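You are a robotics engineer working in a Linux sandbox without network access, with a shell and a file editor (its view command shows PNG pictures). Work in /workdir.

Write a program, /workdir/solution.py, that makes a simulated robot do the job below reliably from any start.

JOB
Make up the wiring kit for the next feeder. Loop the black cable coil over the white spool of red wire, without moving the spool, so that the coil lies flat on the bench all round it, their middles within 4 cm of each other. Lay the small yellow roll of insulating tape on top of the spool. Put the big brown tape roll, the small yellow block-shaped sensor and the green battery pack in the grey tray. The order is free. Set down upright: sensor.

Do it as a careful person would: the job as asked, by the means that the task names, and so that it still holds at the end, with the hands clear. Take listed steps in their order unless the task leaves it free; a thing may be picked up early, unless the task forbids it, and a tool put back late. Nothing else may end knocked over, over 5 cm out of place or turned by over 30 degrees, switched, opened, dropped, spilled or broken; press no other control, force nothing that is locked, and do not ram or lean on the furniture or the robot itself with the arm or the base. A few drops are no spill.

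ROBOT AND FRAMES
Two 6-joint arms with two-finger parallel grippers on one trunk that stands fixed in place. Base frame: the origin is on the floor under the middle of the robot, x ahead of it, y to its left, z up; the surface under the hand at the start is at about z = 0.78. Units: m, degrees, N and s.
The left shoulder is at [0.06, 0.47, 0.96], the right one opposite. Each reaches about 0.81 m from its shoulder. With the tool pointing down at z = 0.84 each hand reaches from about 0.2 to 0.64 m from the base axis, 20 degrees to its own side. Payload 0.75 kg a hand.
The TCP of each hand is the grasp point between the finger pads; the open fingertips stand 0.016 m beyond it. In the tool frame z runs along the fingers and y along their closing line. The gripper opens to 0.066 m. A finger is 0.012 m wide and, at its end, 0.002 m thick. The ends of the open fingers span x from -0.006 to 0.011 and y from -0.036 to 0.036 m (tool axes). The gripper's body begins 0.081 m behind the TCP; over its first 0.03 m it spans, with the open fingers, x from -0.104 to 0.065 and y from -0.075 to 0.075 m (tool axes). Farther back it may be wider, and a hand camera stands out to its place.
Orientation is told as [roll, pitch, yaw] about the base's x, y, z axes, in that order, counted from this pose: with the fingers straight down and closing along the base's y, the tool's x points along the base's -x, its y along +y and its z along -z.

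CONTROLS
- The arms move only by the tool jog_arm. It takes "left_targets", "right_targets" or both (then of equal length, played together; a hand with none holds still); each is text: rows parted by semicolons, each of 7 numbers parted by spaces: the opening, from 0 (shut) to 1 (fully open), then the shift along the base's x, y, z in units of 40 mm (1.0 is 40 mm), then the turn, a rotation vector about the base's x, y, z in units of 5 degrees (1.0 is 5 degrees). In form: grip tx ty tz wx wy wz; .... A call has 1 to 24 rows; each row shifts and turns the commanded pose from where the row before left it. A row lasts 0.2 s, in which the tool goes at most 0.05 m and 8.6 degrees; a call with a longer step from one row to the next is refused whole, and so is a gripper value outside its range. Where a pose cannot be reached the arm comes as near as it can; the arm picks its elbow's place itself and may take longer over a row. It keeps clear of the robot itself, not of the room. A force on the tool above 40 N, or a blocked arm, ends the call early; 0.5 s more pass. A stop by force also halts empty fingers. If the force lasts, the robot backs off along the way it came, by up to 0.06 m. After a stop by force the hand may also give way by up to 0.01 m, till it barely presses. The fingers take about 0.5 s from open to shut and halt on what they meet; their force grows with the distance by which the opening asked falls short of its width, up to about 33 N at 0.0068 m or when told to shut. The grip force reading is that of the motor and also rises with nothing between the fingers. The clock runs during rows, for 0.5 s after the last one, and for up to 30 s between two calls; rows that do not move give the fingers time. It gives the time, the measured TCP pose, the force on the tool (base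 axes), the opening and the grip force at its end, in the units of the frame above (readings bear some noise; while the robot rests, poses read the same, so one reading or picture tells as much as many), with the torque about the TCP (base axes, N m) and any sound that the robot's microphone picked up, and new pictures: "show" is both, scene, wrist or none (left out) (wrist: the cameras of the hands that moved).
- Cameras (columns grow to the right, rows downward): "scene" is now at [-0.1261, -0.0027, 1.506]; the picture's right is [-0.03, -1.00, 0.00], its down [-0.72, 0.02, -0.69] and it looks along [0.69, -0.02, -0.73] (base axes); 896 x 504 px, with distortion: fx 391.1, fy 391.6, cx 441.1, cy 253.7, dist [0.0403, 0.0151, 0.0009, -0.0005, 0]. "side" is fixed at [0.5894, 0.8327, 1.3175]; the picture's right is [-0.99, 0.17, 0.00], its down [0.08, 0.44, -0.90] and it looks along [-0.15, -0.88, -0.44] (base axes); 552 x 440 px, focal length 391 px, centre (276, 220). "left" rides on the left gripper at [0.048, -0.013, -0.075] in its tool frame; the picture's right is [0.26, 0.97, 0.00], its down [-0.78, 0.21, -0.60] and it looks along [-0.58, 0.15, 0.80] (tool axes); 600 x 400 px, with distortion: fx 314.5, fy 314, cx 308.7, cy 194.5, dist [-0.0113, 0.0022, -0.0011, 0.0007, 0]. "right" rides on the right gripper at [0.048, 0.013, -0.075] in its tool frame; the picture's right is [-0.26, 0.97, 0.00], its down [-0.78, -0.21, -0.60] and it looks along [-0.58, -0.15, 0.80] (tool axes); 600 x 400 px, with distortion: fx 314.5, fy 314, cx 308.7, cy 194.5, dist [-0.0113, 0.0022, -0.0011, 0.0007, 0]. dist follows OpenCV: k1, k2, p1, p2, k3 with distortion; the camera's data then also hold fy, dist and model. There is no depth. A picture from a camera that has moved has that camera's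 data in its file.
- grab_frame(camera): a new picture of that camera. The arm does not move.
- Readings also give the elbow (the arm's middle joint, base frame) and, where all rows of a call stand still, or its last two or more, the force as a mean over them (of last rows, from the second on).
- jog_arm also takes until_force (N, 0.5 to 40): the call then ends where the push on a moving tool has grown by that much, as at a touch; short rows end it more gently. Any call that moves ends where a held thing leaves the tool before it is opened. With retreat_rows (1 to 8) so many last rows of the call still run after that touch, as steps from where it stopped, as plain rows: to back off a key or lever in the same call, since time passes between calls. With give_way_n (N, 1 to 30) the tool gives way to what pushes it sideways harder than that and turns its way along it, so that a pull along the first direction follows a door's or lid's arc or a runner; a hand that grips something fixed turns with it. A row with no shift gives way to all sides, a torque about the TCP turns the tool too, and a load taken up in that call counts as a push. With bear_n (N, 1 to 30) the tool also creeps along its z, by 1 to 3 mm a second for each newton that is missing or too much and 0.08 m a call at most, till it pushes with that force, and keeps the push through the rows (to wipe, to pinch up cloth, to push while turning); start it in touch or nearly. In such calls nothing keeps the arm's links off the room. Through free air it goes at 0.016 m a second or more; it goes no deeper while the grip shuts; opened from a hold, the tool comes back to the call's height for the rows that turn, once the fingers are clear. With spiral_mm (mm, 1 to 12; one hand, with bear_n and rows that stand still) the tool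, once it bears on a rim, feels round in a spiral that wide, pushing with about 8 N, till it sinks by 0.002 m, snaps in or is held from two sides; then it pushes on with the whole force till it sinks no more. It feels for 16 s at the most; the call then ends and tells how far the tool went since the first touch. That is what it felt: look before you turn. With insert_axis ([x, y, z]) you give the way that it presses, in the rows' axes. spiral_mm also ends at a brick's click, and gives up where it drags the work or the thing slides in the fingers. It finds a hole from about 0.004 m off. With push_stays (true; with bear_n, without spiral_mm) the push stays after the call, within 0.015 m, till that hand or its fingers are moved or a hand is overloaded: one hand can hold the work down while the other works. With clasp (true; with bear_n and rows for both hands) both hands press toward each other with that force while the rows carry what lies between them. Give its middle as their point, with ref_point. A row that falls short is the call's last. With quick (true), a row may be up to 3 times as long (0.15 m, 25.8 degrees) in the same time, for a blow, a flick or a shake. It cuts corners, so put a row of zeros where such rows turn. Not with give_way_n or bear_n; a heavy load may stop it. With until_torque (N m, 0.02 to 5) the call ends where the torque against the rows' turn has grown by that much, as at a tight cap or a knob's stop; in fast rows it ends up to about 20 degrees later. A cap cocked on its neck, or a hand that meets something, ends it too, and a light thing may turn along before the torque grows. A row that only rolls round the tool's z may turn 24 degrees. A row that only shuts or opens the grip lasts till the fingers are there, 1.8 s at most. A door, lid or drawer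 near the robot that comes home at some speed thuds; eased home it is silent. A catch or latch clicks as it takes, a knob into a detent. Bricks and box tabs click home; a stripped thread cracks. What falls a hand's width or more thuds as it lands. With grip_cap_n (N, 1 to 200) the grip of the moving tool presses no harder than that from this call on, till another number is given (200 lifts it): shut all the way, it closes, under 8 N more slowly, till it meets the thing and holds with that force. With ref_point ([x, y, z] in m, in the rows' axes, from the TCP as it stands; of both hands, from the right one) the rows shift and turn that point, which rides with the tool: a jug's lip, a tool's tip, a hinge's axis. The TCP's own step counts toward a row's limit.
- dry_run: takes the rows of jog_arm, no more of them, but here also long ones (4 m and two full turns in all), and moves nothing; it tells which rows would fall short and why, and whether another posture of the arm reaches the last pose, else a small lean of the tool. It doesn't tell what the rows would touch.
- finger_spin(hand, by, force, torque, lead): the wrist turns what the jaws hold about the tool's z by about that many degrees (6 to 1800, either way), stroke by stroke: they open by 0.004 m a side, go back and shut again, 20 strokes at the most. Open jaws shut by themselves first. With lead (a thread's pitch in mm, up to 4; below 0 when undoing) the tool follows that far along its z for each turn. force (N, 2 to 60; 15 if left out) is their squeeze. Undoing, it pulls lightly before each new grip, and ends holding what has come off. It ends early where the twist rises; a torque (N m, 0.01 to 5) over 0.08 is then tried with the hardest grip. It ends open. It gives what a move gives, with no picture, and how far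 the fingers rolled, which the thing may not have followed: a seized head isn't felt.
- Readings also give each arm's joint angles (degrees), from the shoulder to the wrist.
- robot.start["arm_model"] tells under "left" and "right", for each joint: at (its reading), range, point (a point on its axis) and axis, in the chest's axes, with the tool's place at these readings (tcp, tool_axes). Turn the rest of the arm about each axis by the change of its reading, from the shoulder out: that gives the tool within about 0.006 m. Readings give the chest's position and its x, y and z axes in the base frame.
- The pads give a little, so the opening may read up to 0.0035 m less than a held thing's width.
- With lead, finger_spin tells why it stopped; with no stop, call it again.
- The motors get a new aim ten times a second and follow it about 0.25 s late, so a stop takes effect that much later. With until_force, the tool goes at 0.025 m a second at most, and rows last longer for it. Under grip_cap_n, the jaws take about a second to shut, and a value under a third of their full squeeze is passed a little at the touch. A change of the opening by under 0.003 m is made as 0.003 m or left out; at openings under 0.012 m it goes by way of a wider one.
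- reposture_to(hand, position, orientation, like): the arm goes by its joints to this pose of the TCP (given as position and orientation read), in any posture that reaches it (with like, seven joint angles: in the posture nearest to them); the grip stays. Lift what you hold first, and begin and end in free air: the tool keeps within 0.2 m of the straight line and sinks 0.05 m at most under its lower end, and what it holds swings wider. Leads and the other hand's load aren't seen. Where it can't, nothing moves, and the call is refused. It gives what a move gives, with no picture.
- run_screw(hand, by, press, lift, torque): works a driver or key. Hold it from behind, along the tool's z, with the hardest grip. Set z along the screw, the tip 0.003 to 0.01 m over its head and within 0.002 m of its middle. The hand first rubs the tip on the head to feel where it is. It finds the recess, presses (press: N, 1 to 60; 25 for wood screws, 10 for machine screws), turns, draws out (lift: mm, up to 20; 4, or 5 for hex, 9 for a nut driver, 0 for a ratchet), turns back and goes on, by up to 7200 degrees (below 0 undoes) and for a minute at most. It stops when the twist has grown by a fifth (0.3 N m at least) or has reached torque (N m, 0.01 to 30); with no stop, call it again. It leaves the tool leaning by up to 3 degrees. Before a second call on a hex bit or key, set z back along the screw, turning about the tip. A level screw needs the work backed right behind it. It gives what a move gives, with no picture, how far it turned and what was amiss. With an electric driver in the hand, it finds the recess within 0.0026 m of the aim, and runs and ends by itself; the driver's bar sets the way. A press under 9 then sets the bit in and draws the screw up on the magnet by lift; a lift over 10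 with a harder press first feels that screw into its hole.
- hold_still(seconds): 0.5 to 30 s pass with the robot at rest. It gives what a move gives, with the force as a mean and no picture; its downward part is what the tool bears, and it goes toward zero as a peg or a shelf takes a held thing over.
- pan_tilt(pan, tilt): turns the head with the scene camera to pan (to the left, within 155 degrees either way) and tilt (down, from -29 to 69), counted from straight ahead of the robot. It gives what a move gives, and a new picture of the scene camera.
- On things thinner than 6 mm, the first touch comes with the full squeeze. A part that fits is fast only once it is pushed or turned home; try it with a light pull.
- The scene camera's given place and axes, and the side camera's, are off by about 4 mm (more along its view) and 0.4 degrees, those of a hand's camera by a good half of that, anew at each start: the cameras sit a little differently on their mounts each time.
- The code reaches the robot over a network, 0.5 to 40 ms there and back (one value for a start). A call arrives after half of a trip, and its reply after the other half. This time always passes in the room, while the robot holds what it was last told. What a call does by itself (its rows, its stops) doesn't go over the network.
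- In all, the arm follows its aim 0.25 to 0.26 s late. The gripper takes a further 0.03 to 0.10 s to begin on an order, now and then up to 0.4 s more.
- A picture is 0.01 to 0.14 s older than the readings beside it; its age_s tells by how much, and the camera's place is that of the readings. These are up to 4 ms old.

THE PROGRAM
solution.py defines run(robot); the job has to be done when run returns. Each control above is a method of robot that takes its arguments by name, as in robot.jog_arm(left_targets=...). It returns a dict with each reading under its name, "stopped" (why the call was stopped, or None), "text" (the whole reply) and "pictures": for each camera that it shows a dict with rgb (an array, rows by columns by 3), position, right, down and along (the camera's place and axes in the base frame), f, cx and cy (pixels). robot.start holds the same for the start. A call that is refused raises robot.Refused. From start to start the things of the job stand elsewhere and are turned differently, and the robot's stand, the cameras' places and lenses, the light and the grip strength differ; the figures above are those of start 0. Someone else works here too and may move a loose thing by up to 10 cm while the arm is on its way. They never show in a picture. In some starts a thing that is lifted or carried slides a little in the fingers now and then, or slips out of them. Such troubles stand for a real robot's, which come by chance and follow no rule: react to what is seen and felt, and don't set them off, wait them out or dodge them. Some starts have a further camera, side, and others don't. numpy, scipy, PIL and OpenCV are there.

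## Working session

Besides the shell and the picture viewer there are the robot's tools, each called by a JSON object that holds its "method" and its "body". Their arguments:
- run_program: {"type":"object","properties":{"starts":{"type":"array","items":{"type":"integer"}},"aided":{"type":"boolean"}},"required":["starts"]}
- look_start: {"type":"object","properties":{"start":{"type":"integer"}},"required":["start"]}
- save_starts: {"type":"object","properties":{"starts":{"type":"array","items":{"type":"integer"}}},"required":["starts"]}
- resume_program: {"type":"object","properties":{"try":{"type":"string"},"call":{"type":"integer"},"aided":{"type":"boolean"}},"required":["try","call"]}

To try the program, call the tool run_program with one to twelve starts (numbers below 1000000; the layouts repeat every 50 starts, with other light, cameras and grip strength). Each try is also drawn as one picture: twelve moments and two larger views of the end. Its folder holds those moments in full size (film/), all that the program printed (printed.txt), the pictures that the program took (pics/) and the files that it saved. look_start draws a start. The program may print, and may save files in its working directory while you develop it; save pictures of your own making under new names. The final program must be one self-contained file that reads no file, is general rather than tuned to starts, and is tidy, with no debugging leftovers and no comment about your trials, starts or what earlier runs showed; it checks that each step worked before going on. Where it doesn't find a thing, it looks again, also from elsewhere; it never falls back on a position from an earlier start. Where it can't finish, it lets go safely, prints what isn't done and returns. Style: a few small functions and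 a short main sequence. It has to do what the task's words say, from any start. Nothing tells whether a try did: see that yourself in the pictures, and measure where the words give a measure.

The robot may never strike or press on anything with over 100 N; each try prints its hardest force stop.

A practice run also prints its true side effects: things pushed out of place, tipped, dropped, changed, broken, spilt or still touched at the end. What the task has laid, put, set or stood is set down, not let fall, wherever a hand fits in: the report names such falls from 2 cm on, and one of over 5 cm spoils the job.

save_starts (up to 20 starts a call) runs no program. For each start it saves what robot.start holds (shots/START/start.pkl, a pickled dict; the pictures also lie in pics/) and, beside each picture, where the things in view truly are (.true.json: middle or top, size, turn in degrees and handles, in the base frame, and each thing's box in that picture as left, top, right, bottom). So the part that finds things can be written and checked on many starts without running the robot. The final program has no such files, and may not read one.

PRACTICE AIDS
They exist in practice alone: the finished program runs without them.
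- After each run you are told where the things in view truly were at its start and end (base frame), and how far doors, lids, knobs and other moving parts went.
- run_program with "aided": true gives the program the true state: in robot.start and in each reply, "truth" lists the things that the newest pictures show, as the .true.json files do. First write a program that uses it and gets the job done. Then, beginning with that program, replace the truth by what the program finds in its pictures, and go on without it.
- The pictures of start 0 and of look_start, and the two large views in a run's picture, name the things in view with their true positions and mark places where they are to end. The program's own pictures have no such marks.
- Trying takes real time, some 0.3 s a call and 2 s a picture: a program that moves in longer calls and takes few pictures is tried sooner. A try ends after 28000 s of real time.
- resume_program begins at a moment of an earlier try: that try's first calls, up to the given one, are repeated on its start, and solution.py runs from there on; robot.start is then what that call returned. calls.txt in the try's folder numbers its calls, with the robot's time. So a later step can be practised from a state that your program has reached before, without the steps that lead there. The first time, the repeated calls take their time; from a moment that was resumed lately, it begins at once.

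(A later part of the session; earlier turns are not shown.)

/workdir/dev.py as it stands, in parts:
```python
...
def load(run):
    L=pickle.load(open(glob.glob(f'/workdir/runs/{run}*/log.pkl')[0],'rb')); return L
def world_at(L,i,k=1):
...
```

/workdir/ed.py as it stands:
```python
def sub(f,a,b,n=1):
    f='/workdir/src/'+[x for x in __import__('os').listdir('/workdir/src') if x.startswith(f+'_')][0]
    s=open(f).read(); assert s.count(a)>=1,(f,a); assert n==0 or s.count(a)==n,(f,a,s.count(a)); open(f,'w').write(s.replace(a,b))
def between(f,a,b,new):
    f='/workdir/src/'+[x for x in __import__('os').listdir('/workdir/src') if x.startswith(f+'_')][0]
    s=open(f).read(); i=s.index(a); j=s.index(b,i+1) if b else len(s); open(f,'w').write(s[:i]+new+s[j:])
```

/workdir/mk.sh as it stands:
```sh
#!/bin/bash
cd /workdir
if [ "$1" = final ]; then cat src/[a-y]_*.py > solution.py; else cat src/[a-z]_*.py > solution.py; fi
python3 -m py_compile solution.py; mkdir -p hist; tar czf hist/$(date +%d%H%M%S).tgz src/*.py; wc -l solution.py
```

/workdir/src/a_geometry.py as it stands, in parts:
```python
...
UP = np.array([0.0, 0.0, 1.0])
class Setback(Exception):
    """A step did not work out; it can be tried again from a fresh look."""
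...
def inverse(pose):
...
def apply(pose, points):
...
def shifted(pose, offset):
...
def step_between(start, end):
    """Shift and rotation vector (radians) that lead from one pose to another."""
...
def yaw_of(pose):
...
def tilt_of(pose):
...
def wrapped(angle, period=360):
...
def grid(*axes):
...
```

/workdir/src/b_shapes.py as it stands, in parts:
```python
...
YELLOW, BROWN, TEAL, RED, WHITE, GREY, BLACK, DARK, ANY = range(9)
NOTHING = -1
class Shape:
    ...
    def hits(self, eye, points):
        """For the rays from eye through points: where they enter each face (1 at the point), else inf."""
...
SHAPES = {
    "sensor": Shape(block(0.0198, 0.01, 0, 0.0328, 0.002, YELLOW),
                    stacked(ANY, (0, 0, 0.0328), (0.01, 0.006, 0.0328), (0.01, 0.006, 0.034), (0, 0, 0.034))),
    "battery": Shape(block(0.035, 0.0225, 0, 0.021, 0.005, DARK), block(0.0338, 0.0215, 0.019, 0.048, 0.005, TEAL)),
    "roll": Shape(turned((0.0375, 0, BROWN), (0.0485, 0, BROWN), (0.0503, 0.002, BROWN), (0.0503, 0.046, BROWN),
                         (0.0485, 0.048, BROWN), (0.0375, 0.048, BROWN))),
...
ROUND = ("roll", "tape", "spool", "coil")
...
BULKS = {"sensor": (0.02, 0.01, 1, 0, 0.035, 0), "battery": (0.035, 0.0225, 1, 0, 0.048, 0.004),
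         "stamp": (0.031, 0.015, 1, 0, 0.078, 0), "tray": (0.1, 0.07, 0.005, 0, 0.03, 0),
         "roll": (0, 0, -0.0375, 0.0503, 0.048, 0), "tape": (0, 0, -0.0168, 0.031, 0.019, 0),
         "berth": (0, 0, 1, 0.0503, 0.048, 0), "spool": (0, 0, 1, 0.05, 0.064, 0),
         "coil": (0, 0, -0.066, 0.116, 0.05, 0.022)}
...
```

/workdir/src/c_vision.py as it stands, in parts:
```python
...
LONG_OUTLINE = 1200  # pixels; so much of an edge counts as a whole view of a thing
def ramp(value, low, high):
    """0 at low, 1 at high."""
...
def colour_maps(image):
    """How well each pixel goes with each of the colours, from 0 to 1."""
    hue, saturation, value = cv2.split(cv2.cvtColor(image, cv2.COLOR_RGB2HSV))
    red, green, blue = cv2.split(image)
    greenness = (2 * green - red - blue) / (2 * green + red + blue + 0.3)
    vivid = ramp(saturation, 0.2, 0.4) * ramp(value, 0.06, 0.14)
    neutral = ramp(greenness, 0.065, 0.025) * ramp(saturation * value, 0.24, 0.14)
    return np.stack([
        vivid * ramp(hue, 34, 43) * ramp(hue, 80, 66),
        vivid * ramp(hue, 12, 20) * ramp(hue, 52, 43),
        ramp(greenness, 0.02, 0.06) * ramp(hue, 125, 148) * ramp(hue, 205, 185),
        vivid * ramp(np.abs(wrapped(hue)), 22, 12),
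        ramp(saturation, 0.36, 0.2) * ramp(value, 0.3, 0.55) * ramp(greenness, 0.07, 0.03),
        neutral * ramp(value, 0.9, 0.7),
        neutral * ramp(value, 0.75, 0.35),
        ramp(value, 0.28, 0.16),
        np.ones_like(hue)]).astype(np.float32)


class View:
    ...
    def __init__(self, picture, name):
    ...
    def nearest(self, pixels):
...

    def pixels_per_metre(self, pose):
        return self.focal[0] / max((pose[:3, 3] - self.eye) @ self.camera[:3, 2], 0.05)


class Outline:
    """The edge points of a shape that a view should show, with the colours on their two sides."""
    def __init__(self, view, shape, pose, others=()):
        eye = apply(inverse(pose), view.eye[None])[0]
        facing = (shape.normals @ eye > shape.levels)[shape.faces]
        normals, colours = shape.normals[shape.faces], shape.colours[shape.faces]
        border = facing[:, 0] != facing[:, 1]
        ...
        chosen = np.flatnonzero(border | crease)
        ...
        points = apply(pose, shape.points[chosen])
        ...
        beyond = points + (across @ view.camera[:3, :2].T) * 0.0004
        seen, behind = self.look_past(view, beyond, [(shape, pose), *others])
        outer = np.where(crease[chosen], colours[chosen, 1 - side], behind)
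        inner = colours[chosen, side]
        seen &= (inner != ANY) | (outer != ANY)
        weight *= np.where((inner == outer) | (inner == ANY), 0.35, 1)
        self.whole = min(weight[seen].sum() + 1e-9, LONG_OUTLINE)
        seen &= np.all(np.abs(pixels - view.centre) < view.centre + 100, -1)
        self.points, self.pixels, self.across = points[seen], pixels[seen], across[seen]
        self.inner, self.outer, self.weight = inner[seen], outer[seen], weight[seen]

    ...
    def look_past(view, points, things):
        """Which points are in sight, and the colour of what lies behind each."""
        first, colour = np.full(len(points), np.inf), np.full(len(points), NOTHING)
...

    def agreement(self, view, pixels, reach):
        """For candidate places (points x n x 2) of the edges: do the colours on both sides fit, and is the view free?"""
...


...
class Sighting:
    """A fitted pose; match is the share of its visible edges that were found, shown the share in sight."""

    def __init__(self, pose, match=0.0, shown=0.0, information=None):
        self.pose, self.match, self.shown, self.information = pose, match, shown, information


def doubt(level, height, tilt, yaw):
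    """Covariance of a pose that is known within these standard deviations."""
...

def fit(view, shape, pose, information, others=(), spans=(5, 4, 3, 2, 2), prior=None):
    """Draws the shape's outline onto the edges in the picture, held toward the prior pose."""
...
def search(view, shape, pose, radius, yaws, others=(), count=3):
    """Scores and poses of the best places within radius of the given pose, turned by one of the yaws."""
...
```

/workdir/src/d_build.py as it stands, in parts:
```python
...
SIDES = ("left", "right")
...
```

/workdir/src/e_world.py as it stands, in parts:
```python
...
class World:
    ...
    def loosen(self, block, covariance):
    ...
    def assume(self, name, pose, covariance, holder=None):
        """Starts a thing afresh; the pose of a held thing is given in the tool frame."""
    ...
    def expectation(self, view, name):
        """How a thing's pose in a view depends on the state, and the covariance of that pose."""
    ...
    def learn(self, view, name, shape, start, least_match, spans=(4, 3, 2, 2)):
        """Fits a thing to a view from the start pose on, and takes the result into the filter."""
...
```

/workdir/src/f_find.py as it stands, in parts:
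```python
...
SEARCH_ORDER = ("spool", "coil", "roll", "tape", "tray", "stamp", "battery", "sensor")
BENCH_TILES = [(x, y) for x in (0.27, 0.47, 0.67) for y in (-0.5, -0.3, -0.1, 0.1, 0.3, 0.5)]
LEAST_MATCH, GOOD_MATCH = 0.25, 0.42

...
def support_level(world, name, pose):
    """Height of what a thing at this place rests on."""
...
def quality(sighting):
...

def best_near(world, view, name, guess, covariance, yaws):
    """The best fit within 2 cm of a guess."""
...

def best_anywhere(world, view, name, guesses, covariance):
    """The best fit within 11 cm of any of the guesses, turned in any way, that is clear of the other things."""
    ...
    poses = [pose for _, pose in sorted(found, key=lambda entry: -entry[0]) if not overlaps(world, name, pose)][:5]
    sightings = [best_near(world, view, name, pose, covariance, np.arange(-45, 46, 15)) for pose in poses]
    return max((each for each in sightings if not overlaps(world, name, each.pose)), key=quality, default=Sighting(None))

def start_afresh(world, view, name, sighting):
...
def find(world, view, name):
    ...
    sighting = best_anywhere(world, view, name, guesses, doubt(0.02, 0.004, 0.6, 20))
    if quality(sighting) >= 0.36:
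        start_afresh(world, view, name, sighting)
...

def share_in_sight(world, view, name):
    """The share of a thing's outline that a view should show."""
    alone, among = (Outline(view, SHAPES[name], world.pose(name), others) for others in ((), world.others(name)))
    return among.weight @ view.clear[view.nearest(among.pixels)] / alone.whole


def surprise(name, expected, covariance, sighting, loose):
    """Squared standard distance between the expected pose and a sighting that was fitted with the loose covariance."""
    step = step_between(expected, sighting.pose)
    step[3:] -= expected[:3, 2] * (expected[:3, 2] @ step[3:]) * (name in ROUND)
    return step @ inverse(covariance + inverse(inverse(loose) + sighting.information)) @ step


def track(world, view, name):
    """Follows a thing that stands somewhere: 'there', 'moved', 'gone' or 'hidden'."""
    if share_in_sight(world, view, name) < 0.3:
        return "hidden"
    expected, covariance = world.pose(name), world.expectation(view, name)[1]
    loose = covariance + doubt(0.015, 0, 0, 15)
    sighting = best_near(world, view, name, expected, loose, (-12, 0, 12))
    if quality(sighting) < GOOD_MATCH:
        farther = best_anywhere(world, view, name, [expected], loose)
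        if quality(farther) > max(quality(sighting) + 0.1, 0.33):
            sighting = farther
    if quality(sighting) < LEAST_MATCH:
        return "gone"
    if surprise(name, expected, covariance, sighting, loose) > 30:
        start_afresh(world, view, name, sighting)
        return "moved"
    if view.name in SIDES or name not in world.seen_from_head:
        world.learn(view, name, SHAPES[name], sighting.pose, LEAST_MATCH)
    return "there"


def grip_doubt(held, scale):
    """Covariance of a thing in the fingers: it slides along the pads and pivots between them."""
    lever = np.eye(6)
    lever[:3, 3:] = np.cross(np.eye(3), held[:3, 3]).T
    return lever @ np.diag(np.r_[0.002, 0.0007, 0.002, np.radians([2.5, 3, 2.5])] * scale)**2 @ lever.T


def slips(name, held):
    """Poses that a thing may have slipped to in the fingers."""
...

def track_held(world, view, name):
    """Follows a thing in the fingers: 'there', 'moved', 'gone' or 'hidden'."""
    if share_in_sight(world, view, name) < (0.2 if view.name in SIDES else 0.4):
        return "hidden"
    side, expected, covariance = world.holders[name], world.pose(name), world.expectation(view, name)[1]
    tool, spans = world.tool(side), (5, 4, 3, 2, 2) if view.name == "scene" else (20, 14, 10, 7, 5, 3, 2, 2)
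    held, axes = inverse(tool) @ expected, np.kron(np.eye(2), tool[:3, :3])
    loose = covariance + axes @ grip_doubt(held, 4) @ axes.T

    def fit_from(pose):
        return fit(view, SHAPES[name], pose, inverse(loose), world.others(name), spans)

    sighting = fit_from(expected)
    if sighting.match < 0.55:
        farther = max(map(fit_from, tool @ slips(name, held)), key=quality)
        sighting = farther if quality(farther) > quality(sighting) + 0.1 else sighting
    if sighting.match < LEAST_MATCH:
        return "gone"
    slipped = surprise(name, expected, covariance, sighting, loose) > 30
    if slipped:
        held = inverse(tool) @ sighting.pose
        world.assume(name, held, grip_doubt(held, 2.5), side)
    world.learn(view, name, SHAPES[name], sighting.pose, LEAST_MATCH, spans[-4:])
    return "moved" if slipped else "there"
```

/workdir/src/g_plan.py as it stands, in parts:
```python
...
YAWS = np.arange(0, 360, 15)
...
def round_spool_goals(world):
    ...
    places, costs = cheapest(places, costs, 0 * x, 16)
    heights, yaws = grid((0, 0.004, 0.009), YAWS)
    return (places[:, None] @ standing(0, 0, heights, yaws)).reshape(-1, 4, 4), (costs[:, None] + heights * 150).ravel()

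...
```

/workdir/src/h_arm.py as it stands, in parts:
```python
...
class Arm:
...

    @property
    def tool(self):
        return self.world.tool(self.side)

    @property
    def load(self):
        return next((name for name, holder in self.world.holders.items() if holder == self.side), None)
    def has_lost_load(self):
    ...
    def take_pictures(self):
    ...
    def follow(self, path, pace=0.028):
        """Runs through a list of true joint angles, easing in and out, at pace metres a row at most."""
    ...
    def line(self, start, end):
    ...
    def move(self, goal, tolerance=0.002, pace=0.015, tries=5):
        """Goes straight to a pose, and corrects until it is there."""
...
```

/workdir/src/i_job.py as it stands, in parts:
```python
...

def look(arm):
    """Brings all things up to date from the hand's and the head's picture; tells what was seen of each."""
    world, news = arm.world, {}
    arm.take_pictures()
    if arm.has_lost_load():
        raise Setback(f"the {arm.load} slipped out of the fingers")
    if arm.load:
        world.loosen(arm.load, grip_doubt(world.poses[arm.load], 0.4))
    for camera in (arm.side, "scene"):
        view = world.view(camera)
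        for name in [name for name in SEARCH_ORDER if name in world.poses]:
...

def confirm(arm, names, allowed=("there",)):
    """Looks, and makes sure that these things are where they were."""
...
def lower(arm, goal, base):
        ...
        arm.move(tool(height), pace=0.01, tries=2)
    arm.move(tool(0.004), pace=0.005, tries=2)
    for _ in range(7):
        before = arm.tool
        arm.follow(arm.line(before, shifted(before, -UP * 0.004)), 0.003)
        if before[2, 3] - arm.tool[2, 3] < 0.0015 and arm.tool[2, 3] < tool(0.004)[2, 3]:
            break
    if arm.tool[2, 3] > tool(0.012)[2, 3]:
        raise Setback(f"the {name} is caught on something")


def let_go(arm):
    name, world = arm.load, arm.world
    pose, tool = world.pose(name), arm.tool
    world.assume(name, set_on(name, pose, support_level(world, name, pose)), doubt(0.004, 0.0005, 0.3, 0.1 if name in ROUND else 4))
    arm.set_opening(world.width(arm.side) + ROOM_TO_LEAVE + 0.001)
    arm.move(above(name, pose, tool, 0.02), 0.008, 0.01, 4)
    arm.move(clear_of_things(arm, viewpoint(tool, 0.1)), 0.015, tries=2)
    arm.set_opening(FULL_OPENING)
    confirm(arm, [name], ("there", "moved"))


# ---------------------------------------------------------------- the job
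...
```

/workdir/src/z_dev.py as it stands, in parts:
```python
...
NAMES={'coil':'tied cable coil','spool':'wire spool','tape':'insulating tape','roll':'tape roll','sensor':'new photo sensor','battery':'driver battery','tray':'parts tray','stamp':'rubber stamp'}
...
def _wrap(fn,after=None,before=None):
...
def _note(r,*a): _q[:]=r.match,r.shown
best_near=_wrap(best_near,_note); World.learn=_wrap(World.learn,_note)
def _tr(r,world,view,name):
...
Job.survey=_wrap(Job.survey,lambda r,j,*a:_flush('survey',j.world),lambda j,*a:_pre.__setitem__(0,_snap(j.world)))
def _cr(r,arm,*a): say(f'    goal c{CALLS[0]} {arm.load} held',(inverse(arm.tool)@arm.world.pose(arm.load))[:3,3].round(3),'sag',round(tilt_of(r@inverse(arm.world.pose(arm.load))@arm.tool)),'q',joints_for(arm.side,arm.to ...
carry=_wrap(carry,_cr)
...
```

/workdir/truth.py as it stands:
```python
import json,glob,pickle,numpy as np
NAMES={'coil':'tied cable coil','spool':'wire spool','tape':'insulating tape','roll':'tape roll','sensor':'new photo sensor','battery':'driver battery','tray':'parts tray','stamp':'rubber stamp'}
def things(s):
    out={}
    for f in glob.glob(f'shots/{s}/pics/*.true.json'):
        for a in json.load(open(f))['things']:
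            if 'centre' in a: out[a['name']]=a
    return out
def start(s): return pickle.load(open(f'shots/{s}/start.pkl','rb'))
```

```bash
cd /workdir; cat > e1.py <<'EOF'
from ed import *
sub('c','''        seen, behind = self.look_past(view, beyond, [(shape, pose), *others])
''','''        own, seen, behind = self.look_past(view, beyond, [(shape, pose), *others])
''')
sub('c','''        seen &= (inner != ANY) | (outer != ANY)
        weight *= np.where((inner == outer) | (inner == ANY), 0.35, 1)
        self.whole = min(weight[seen].sum() + 1e-9, LONG_OUTLINE)
        seen &= np.all(np.abs(pixels - view.centre) < view.centre + 100, -1)
''','''        weight *= np.where((inner == outer) | (inner == ANY), 0.35, 1) * ((inner != ANY) | (outer != ANY))
        self.whole = min(weight[own].sum() + 1e-9, LONG_OUTLINE)
        seen &= (weight > 0) & np.all(np.abs(pixels - view.centre) < view.centre + 100, -1)
''')
between('c','        """Which points are in sight, and the colour','    def agreement','''        """Which points the first thing leaves in sight, which all the things do, and the colour behind each point."""
        first, colour, in_sight = np.full(len(points), np.inf), np.full(len(points), NOTHING), []
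        for shape, pose in things:
            local = inverse(pose)
            way, colours = shape.hits(apply(local, view.eye[None])[0], apply(local, points))
            if way.size:
                closer = way.min(1) < first
                first, colour = np.where(closer, way.min(1), first), np.where(closer, colours[way.argmin(1)], colour)
            in_sight.append((first - 1) * np.linalg.norm(points - view.eye, axis=-1) > -0.0025)
        return in_sight[0], in_sight[-1], colour

''')
sub('c','ramp(saturation, 0.36, 0.2) * ramp(value, 0.3, 0.55)','ramp(saturation, 0.36, 0.2) * ramp(value, 0.2, 0.42)')
sub('c','''    def pixels_per_metre''','''    @property
    def spans(self):
        """How many pixels far to look for an edge in the rounds of a fit."""
        return (4, 3, 2, 2) if self.name == "scene" else (14, 10, 7, 5, 3, 2, 2)

    def pixels_per_metre''')
sub('c','''def fit(view, shape, pose, information, others=(), spans=(5, 4, 3, 2, 2), prior=None):''','''def fit(view, shape, pose, information, others, spans, prior=None):''')
between('f','def best_near','def best_anywhere','''def fits_near(world, view, name, guess, covariance, yaws):
    """The best fits within 2 cm of a guess."""
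    others, shape = world.others(name), SHAPES[name]
    starts = [pose for _, pose in search(view, shape, guess, 0.02, [0] if name in ROUND else yaws, others, 2)]
    return [fit(view, shape, pose, inverse(covariance), others, view.spans[-6:]) for pose in starts]


''')
sub('f','''    sightings = [best_near(world, view, name, pose, covariance, np.arange(-45, 46, 15)) for pose in poses]
''','''    sightings = [each for pose in poses for each in fits_near(world, view, name, pose, covariance, np.arange(-45, 46, 15))]
''')
sub('f','key=quality, default=Sighting(None))','key=quality, default=Sighting(guesses[0]))')
between('f','def share_in_sight','def grip_doubt','''def share_in_sight(world, view, name):
    """The share of a thing's outline that a view should show."""
    outline = Outline(view, SHAPES[name], world.pose(name), world.others(name))
    return outline.weight @ view.clear[view.nearest(outline.pixels)] / outline.whole


def change(name, before, after):
    """The step between two poses of a thing, leaving out what does not show."""
    step = step_between(before, after)
    step[3:] -= before[:3, 2] * (before[:3, 2] @ step[3:]) * (name in ROUND)
    return step


def likeliest(name, sightings, expected, covariance, loose):
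    """The best of the fits that were made with the loose covariance, and whether it is a surprise; a surprise has to fit better."""
    def surprise(sighting):
        step, spread = change(name, expected, sighting.pose), inverse(inverse(loose) + sighting.information)
        return min(step @ inverse(covariance + spread) @ step / 30, 1)

    best = max(sightings, key=lambda sighting: quality(sighting) - 0.18 * surprise(sighting))
    return best, surprise(best) == 1


def verdict(name, before, after):
    step = change(name, before, after)
    return "moved" if np.linalg.norm(step[:3]) > 0.009 or np.degrees(np.linalg.norm(step[3:])) > 9 else "there"


def track(world, view, name):
    """Follows a thing that stands somewhere: 'there', 'moved', 'gone' or 'hidden'."""
    expected, share = world.pose(name), share_in_sight(world, view, name)
    if share < 0.25 or (view.name in SIDES and np.linalg.norm(expected[:3, 3] - view.eye) > 0.3):
        return "hidden"
    covariance = world.expectation(view, name)[1]
    loose = covariance + doubt(0.015, 0, 0, 15)
    sightings = [fit(view, SHAPES[name], expected, inverse(loose), world.others(name), view.spans)]
    sightings += fits_near(world, view, name, expected, loose, (-12, 0, 12))
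    if max(each.match for each in sightings) < GOOD_MATCH:
        sightings.append(best_anywhere(world, view, name, [expected], loose))
    sighting, surprising = likeliest(name, sightings, expected, covariance, loose)
    if quality(sighting) < FAIR_MATCH if surprising else sighting.match < LEAST_MATCH:
        return "gone" if share > 0.5 and sightings[0].match < 0.2 else "hidden"
    if surprising:
        start_afresh(world, view, name, sighting)
        return verdict(name, expected, sighting.pose)
    if view.name in SIDES or name not in world.seen_from_head:
        world.learn(view, name, SHAPES[name], sighting.pose, LEAST_MATCH)
    return "there"


''')
sub('f','LEAST_MATCH, GOOD_MATCH = 0.25, 0.42','LEAST_MATCH, FAIR_MATCH, GOOD_MATCH = 0.25, 0.36, 0.45')
sub('f','quality(sighting) >= 0.36','quality(sighting) >= FAIR_MATCH')
between('f','def track_held',None,'''def track_held(world, view, name):
    """Follows a thing in the fingers, the coil with the head camera: 'there', 'moved', 'gone' or 'hidden'."""
    if (name == "coil") != (view.name == "scene") or share_in_sight(world, view, name) < 0.2:
        return "hidden"
    side, expected, covariance = world.holders[name], world.pose(name), world.expectation(view, name)[1]
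    tool = world.tool(side)
    held, axes = inverse(tool) @ expected, np.kron(np.eye(2), tool[:3, :3])
    loose = covariance + axes @ grip_doubt(held, 4) @ axes.T

    def fit_from(pose):
        return fit(view, SHAPES[name], pose, inverse(loose), world.others(name), view.spans)

    sightings = [fit_from(expected)]
    if sightings[0].match < 0.6:
        sightings += map(fit_from, tool @ slips(name, held))
    sighting, surprising = likeliest(name, sightings, expected, covariance, loose)
    if sighting.match < LEAST_MATCH:
        return "gone"
    if surprising:
        held = inverse(tool) @ sighting.pose
        world.assume(name, held, grip_doubt(held, 2.5), side)
    world.learn(view, name, SHAPES[name], sighting.pose, LEAST_MATCH)
    return verdict(name, expected, sighting.pose)


def take_in(world, side):
    """Brings all things up to date from the head's and a hand's picture; tells what was seen of each."""
    news = {}
    for camera in ("scene", side):
        view = world.view(camera)
        for name in [name for name in SEARCH_ORDER if name in world.poses]:
            seen = track_held(world, view, name) if world.holders[name] else track(world, view, name)
            news[name] = max(seen, news.get(name, seen), key=("hidden", "gone", "there", "moved").index)
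    return news


''')
sub('c','''    def __init__(self, pose, match=0.0, shown=0.0, information=None):''','''    def __init__(self, pose, match=0.0, shown=0.0, information=np.zeros((6, 6))):''')
between('i','def look(arm)','def confirm','''def look(arm):
    arm.take_pictures()
    if arm.has_lost_load():
        raise Setback(f"the {arm.load} slipped out of the fingers")
    if arm.load:
        arm.world.loosen(arm.load, grip_doubt(arm.world.poses[arm.load], 0.4))
    return take_in(arm.world, arm.side)


''')
between('i','    arm.move(tool(0.004), pace=0.005, tries=2)','def let_go','''    arm.move(tool(0.004), pace=0.005, tries=2)
    press_home(arm)


def gap_under_load(arm):
    pose = arm.world.pose(arm.load)
    return apply(pose, SHAPES[arm.load].corners)[:, 2].min() - support_level(arm.world, arm.load, pose)


def press_home(arm):
    """Sinks in small steps until the load, or a fingertip, rests."""
    stalls = 0
    while stalls < (1 if gap_under_load(arm) < 0.003 else 3) and gap_under_load(arm) > -0.008:
        before = arm.tool
        arm.follow(arm.line(before, shifted(before, -UP * 0.004)), 0.003)
        stalls = stalls + 1 if before[2, 3] - arm.tool[2, 3] < 0.0015 else 0
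    if gap_under_load(arm) > 0.014:
        raise Setback(f"the {arm.load} is caught on something")


''')
sub('g','grid((0, 0.004, 0.009), YAWS)','grid((0, 0.008, 0.016), YAWS)')
sub('g','heights * 150','heights * 100')
sub('z','best_near=_wrap(best_near,_note);','likeliest=_wrap(likeliest,lambda r,*a:_note(r[0])); best_anywhere=_wrap(best_anywhere,_note);')
sub('z',"round(tilt_of(r@inverse","round(180-tilt_of(r@inverse")
EOF
python3 e1.py; ./mk.sh; cat > rp.py <<'EOF'
import dev,sys,os
from dev import *
from multiprocessing import Pool
Q=[0,0,0]
_l=dev.likeliest
def lk(name,ss,*a):
    r=_l(name,ss,*a); Q[:]=r[0].match,r[0].shown,ss[0].match,r[1]; return r
dev.likeliest=lk
def err(w,n):
    a=[t for t in w.reply.get('truth',[]) if t['name']==NAMES[n] and 'centre' in t]
    if not a: return None
    a=a[0]; p=w.pose(n); return np.r_[(apply(p,np.array([[0,0,BULKS[n][4]/2]]))[0]-a['centre'])*1000,0 if n in ROUND else wrapped(yaw_of(p)-a['yaw'],180),tilt_of(p)-a['tilt']].round().astype(int)
def one(run):
    L=load(run); out=[]; cnt=collections.Counter()
    for i in range(len(L)):
        w=world_at(L,i,0); cams=list(w.reply['pictures']); side=[c for c in cams if c in SIDES]
        if not side or i==0 or L[i][0]['reply']['time']!=L[i][1]['reply']['time']: continue
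        for n,h in w.holders.items():
            if h: w.loosen(n,grip_doubt(w.poses[n],.4))
        for cam in ('scene',side[0]):
            v=w.view(cam)
            for n in [n for n in SEARCH_ORDER if n in w.poses]:
                Q[:]=0,0,0,0; e0=err(w,n); r=(track_held if w.holders[n] else track)(w,v,n); e1=err(w,n); cnt[cam[0]+r[0]]+=1
                if r in('gone','moved') or Q[3] or (r=='hidden' and Q[0]): out.append(f"L{i}:{n[:4]}@{cam[0]}{'*'*bool(w.holders[n])}:{r}{'!'*int(Q[3])} {Q[0]:.2f}/{Q[1]:.1f}({Q[2]:.2f})"+(f' {e0}>{e1}' if Q[3] and r!='hidden' else ''))
    return run+' '+str(dict(cnt))+'\n  '+' | '.join(out)
if __name__=='__main__':
    runs=[os.path.basename(d) for a in sys.argv[1:] for d in sorted(glob.glob(f'runs/{a}*'))]
    with Pool(2) as P:
        for l in P.imap(one,runs): print(l)
EOF
sed -i "s#runs/{run}\*/log.pkl#runs/{run}/log.pkl#" dev.py; export OMP_NUM_THREADS=1; time python3 rp.py 011
```

```text
1393 solution.py
011_start0 {'st': 430, 'lh': 233, 'lt': 61, 'sh': 40, 'rh': 153, 'rt': 23, 'sm': 2, 'lm': 2}
  L16:coil@s*:moved 0.55/0.7(0.45) | L21:coil@s*:moved 0.46/0.8(0.42) | L35:tray@l:moved! 0.81/0.8(0.81) [9 0 0 0 0]>[-2 -2  0  0  0] | L56:roll@l*:moved! 0.47/0.5(0.22) [ 0 -3 22  0 -5]>[ 0 -2  0  0  0]
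011_start1 {'st': 330, 'rt': 27, 'rh': 157, 'sh': 44, 'sm': 2, 'lh': 150, 'lt': 42}
  L12:coil@s*:moved 0.64/0.9(0.49) | L16:coil@s*:moved 0.70/0.9(0.70) | L23:spoo@r:hidden 0.19/0.3(0.18)
011_start5 {'st': 303, 'lh': 157, 'lt': 51, 'sh': 32, 'rh': 108, 'rt': 20, 'sm': 1}
  L14:coil@s*:moved 0.62/0.7(0.56)
011_start8 {'sh': 39, 'st': 285, 'rh': 108, 'rt': 20, 'sm': 1, 'lh': 146, 'lt': 54, 'sg': 3}
  L12:coil@s*:moved 0.73/0.5(0.49) | L15:spoo@r:hidden 0.23/0.3(0.26) | L35:sens@l:hidden 0.24/0.3(0.24) | L38:sens@s:gone! 0.30/0.9(0.00) [-97 -21  -2 -57   0]>[-97 -21  -2 -57   0] | L39:sens@s:gone! 0.31/0.9(0.00) [-97 -22  -2 -57   0]>[-97 -22  -2 -57   0] | L40:sens@s:gone! 0.33/0.9(0.00) [-97 -22  -2 -57   0]>[-97 -22  -2 -57   0]
real	2m14.095s
user	4m0.560s
sys	0m2.547s
```

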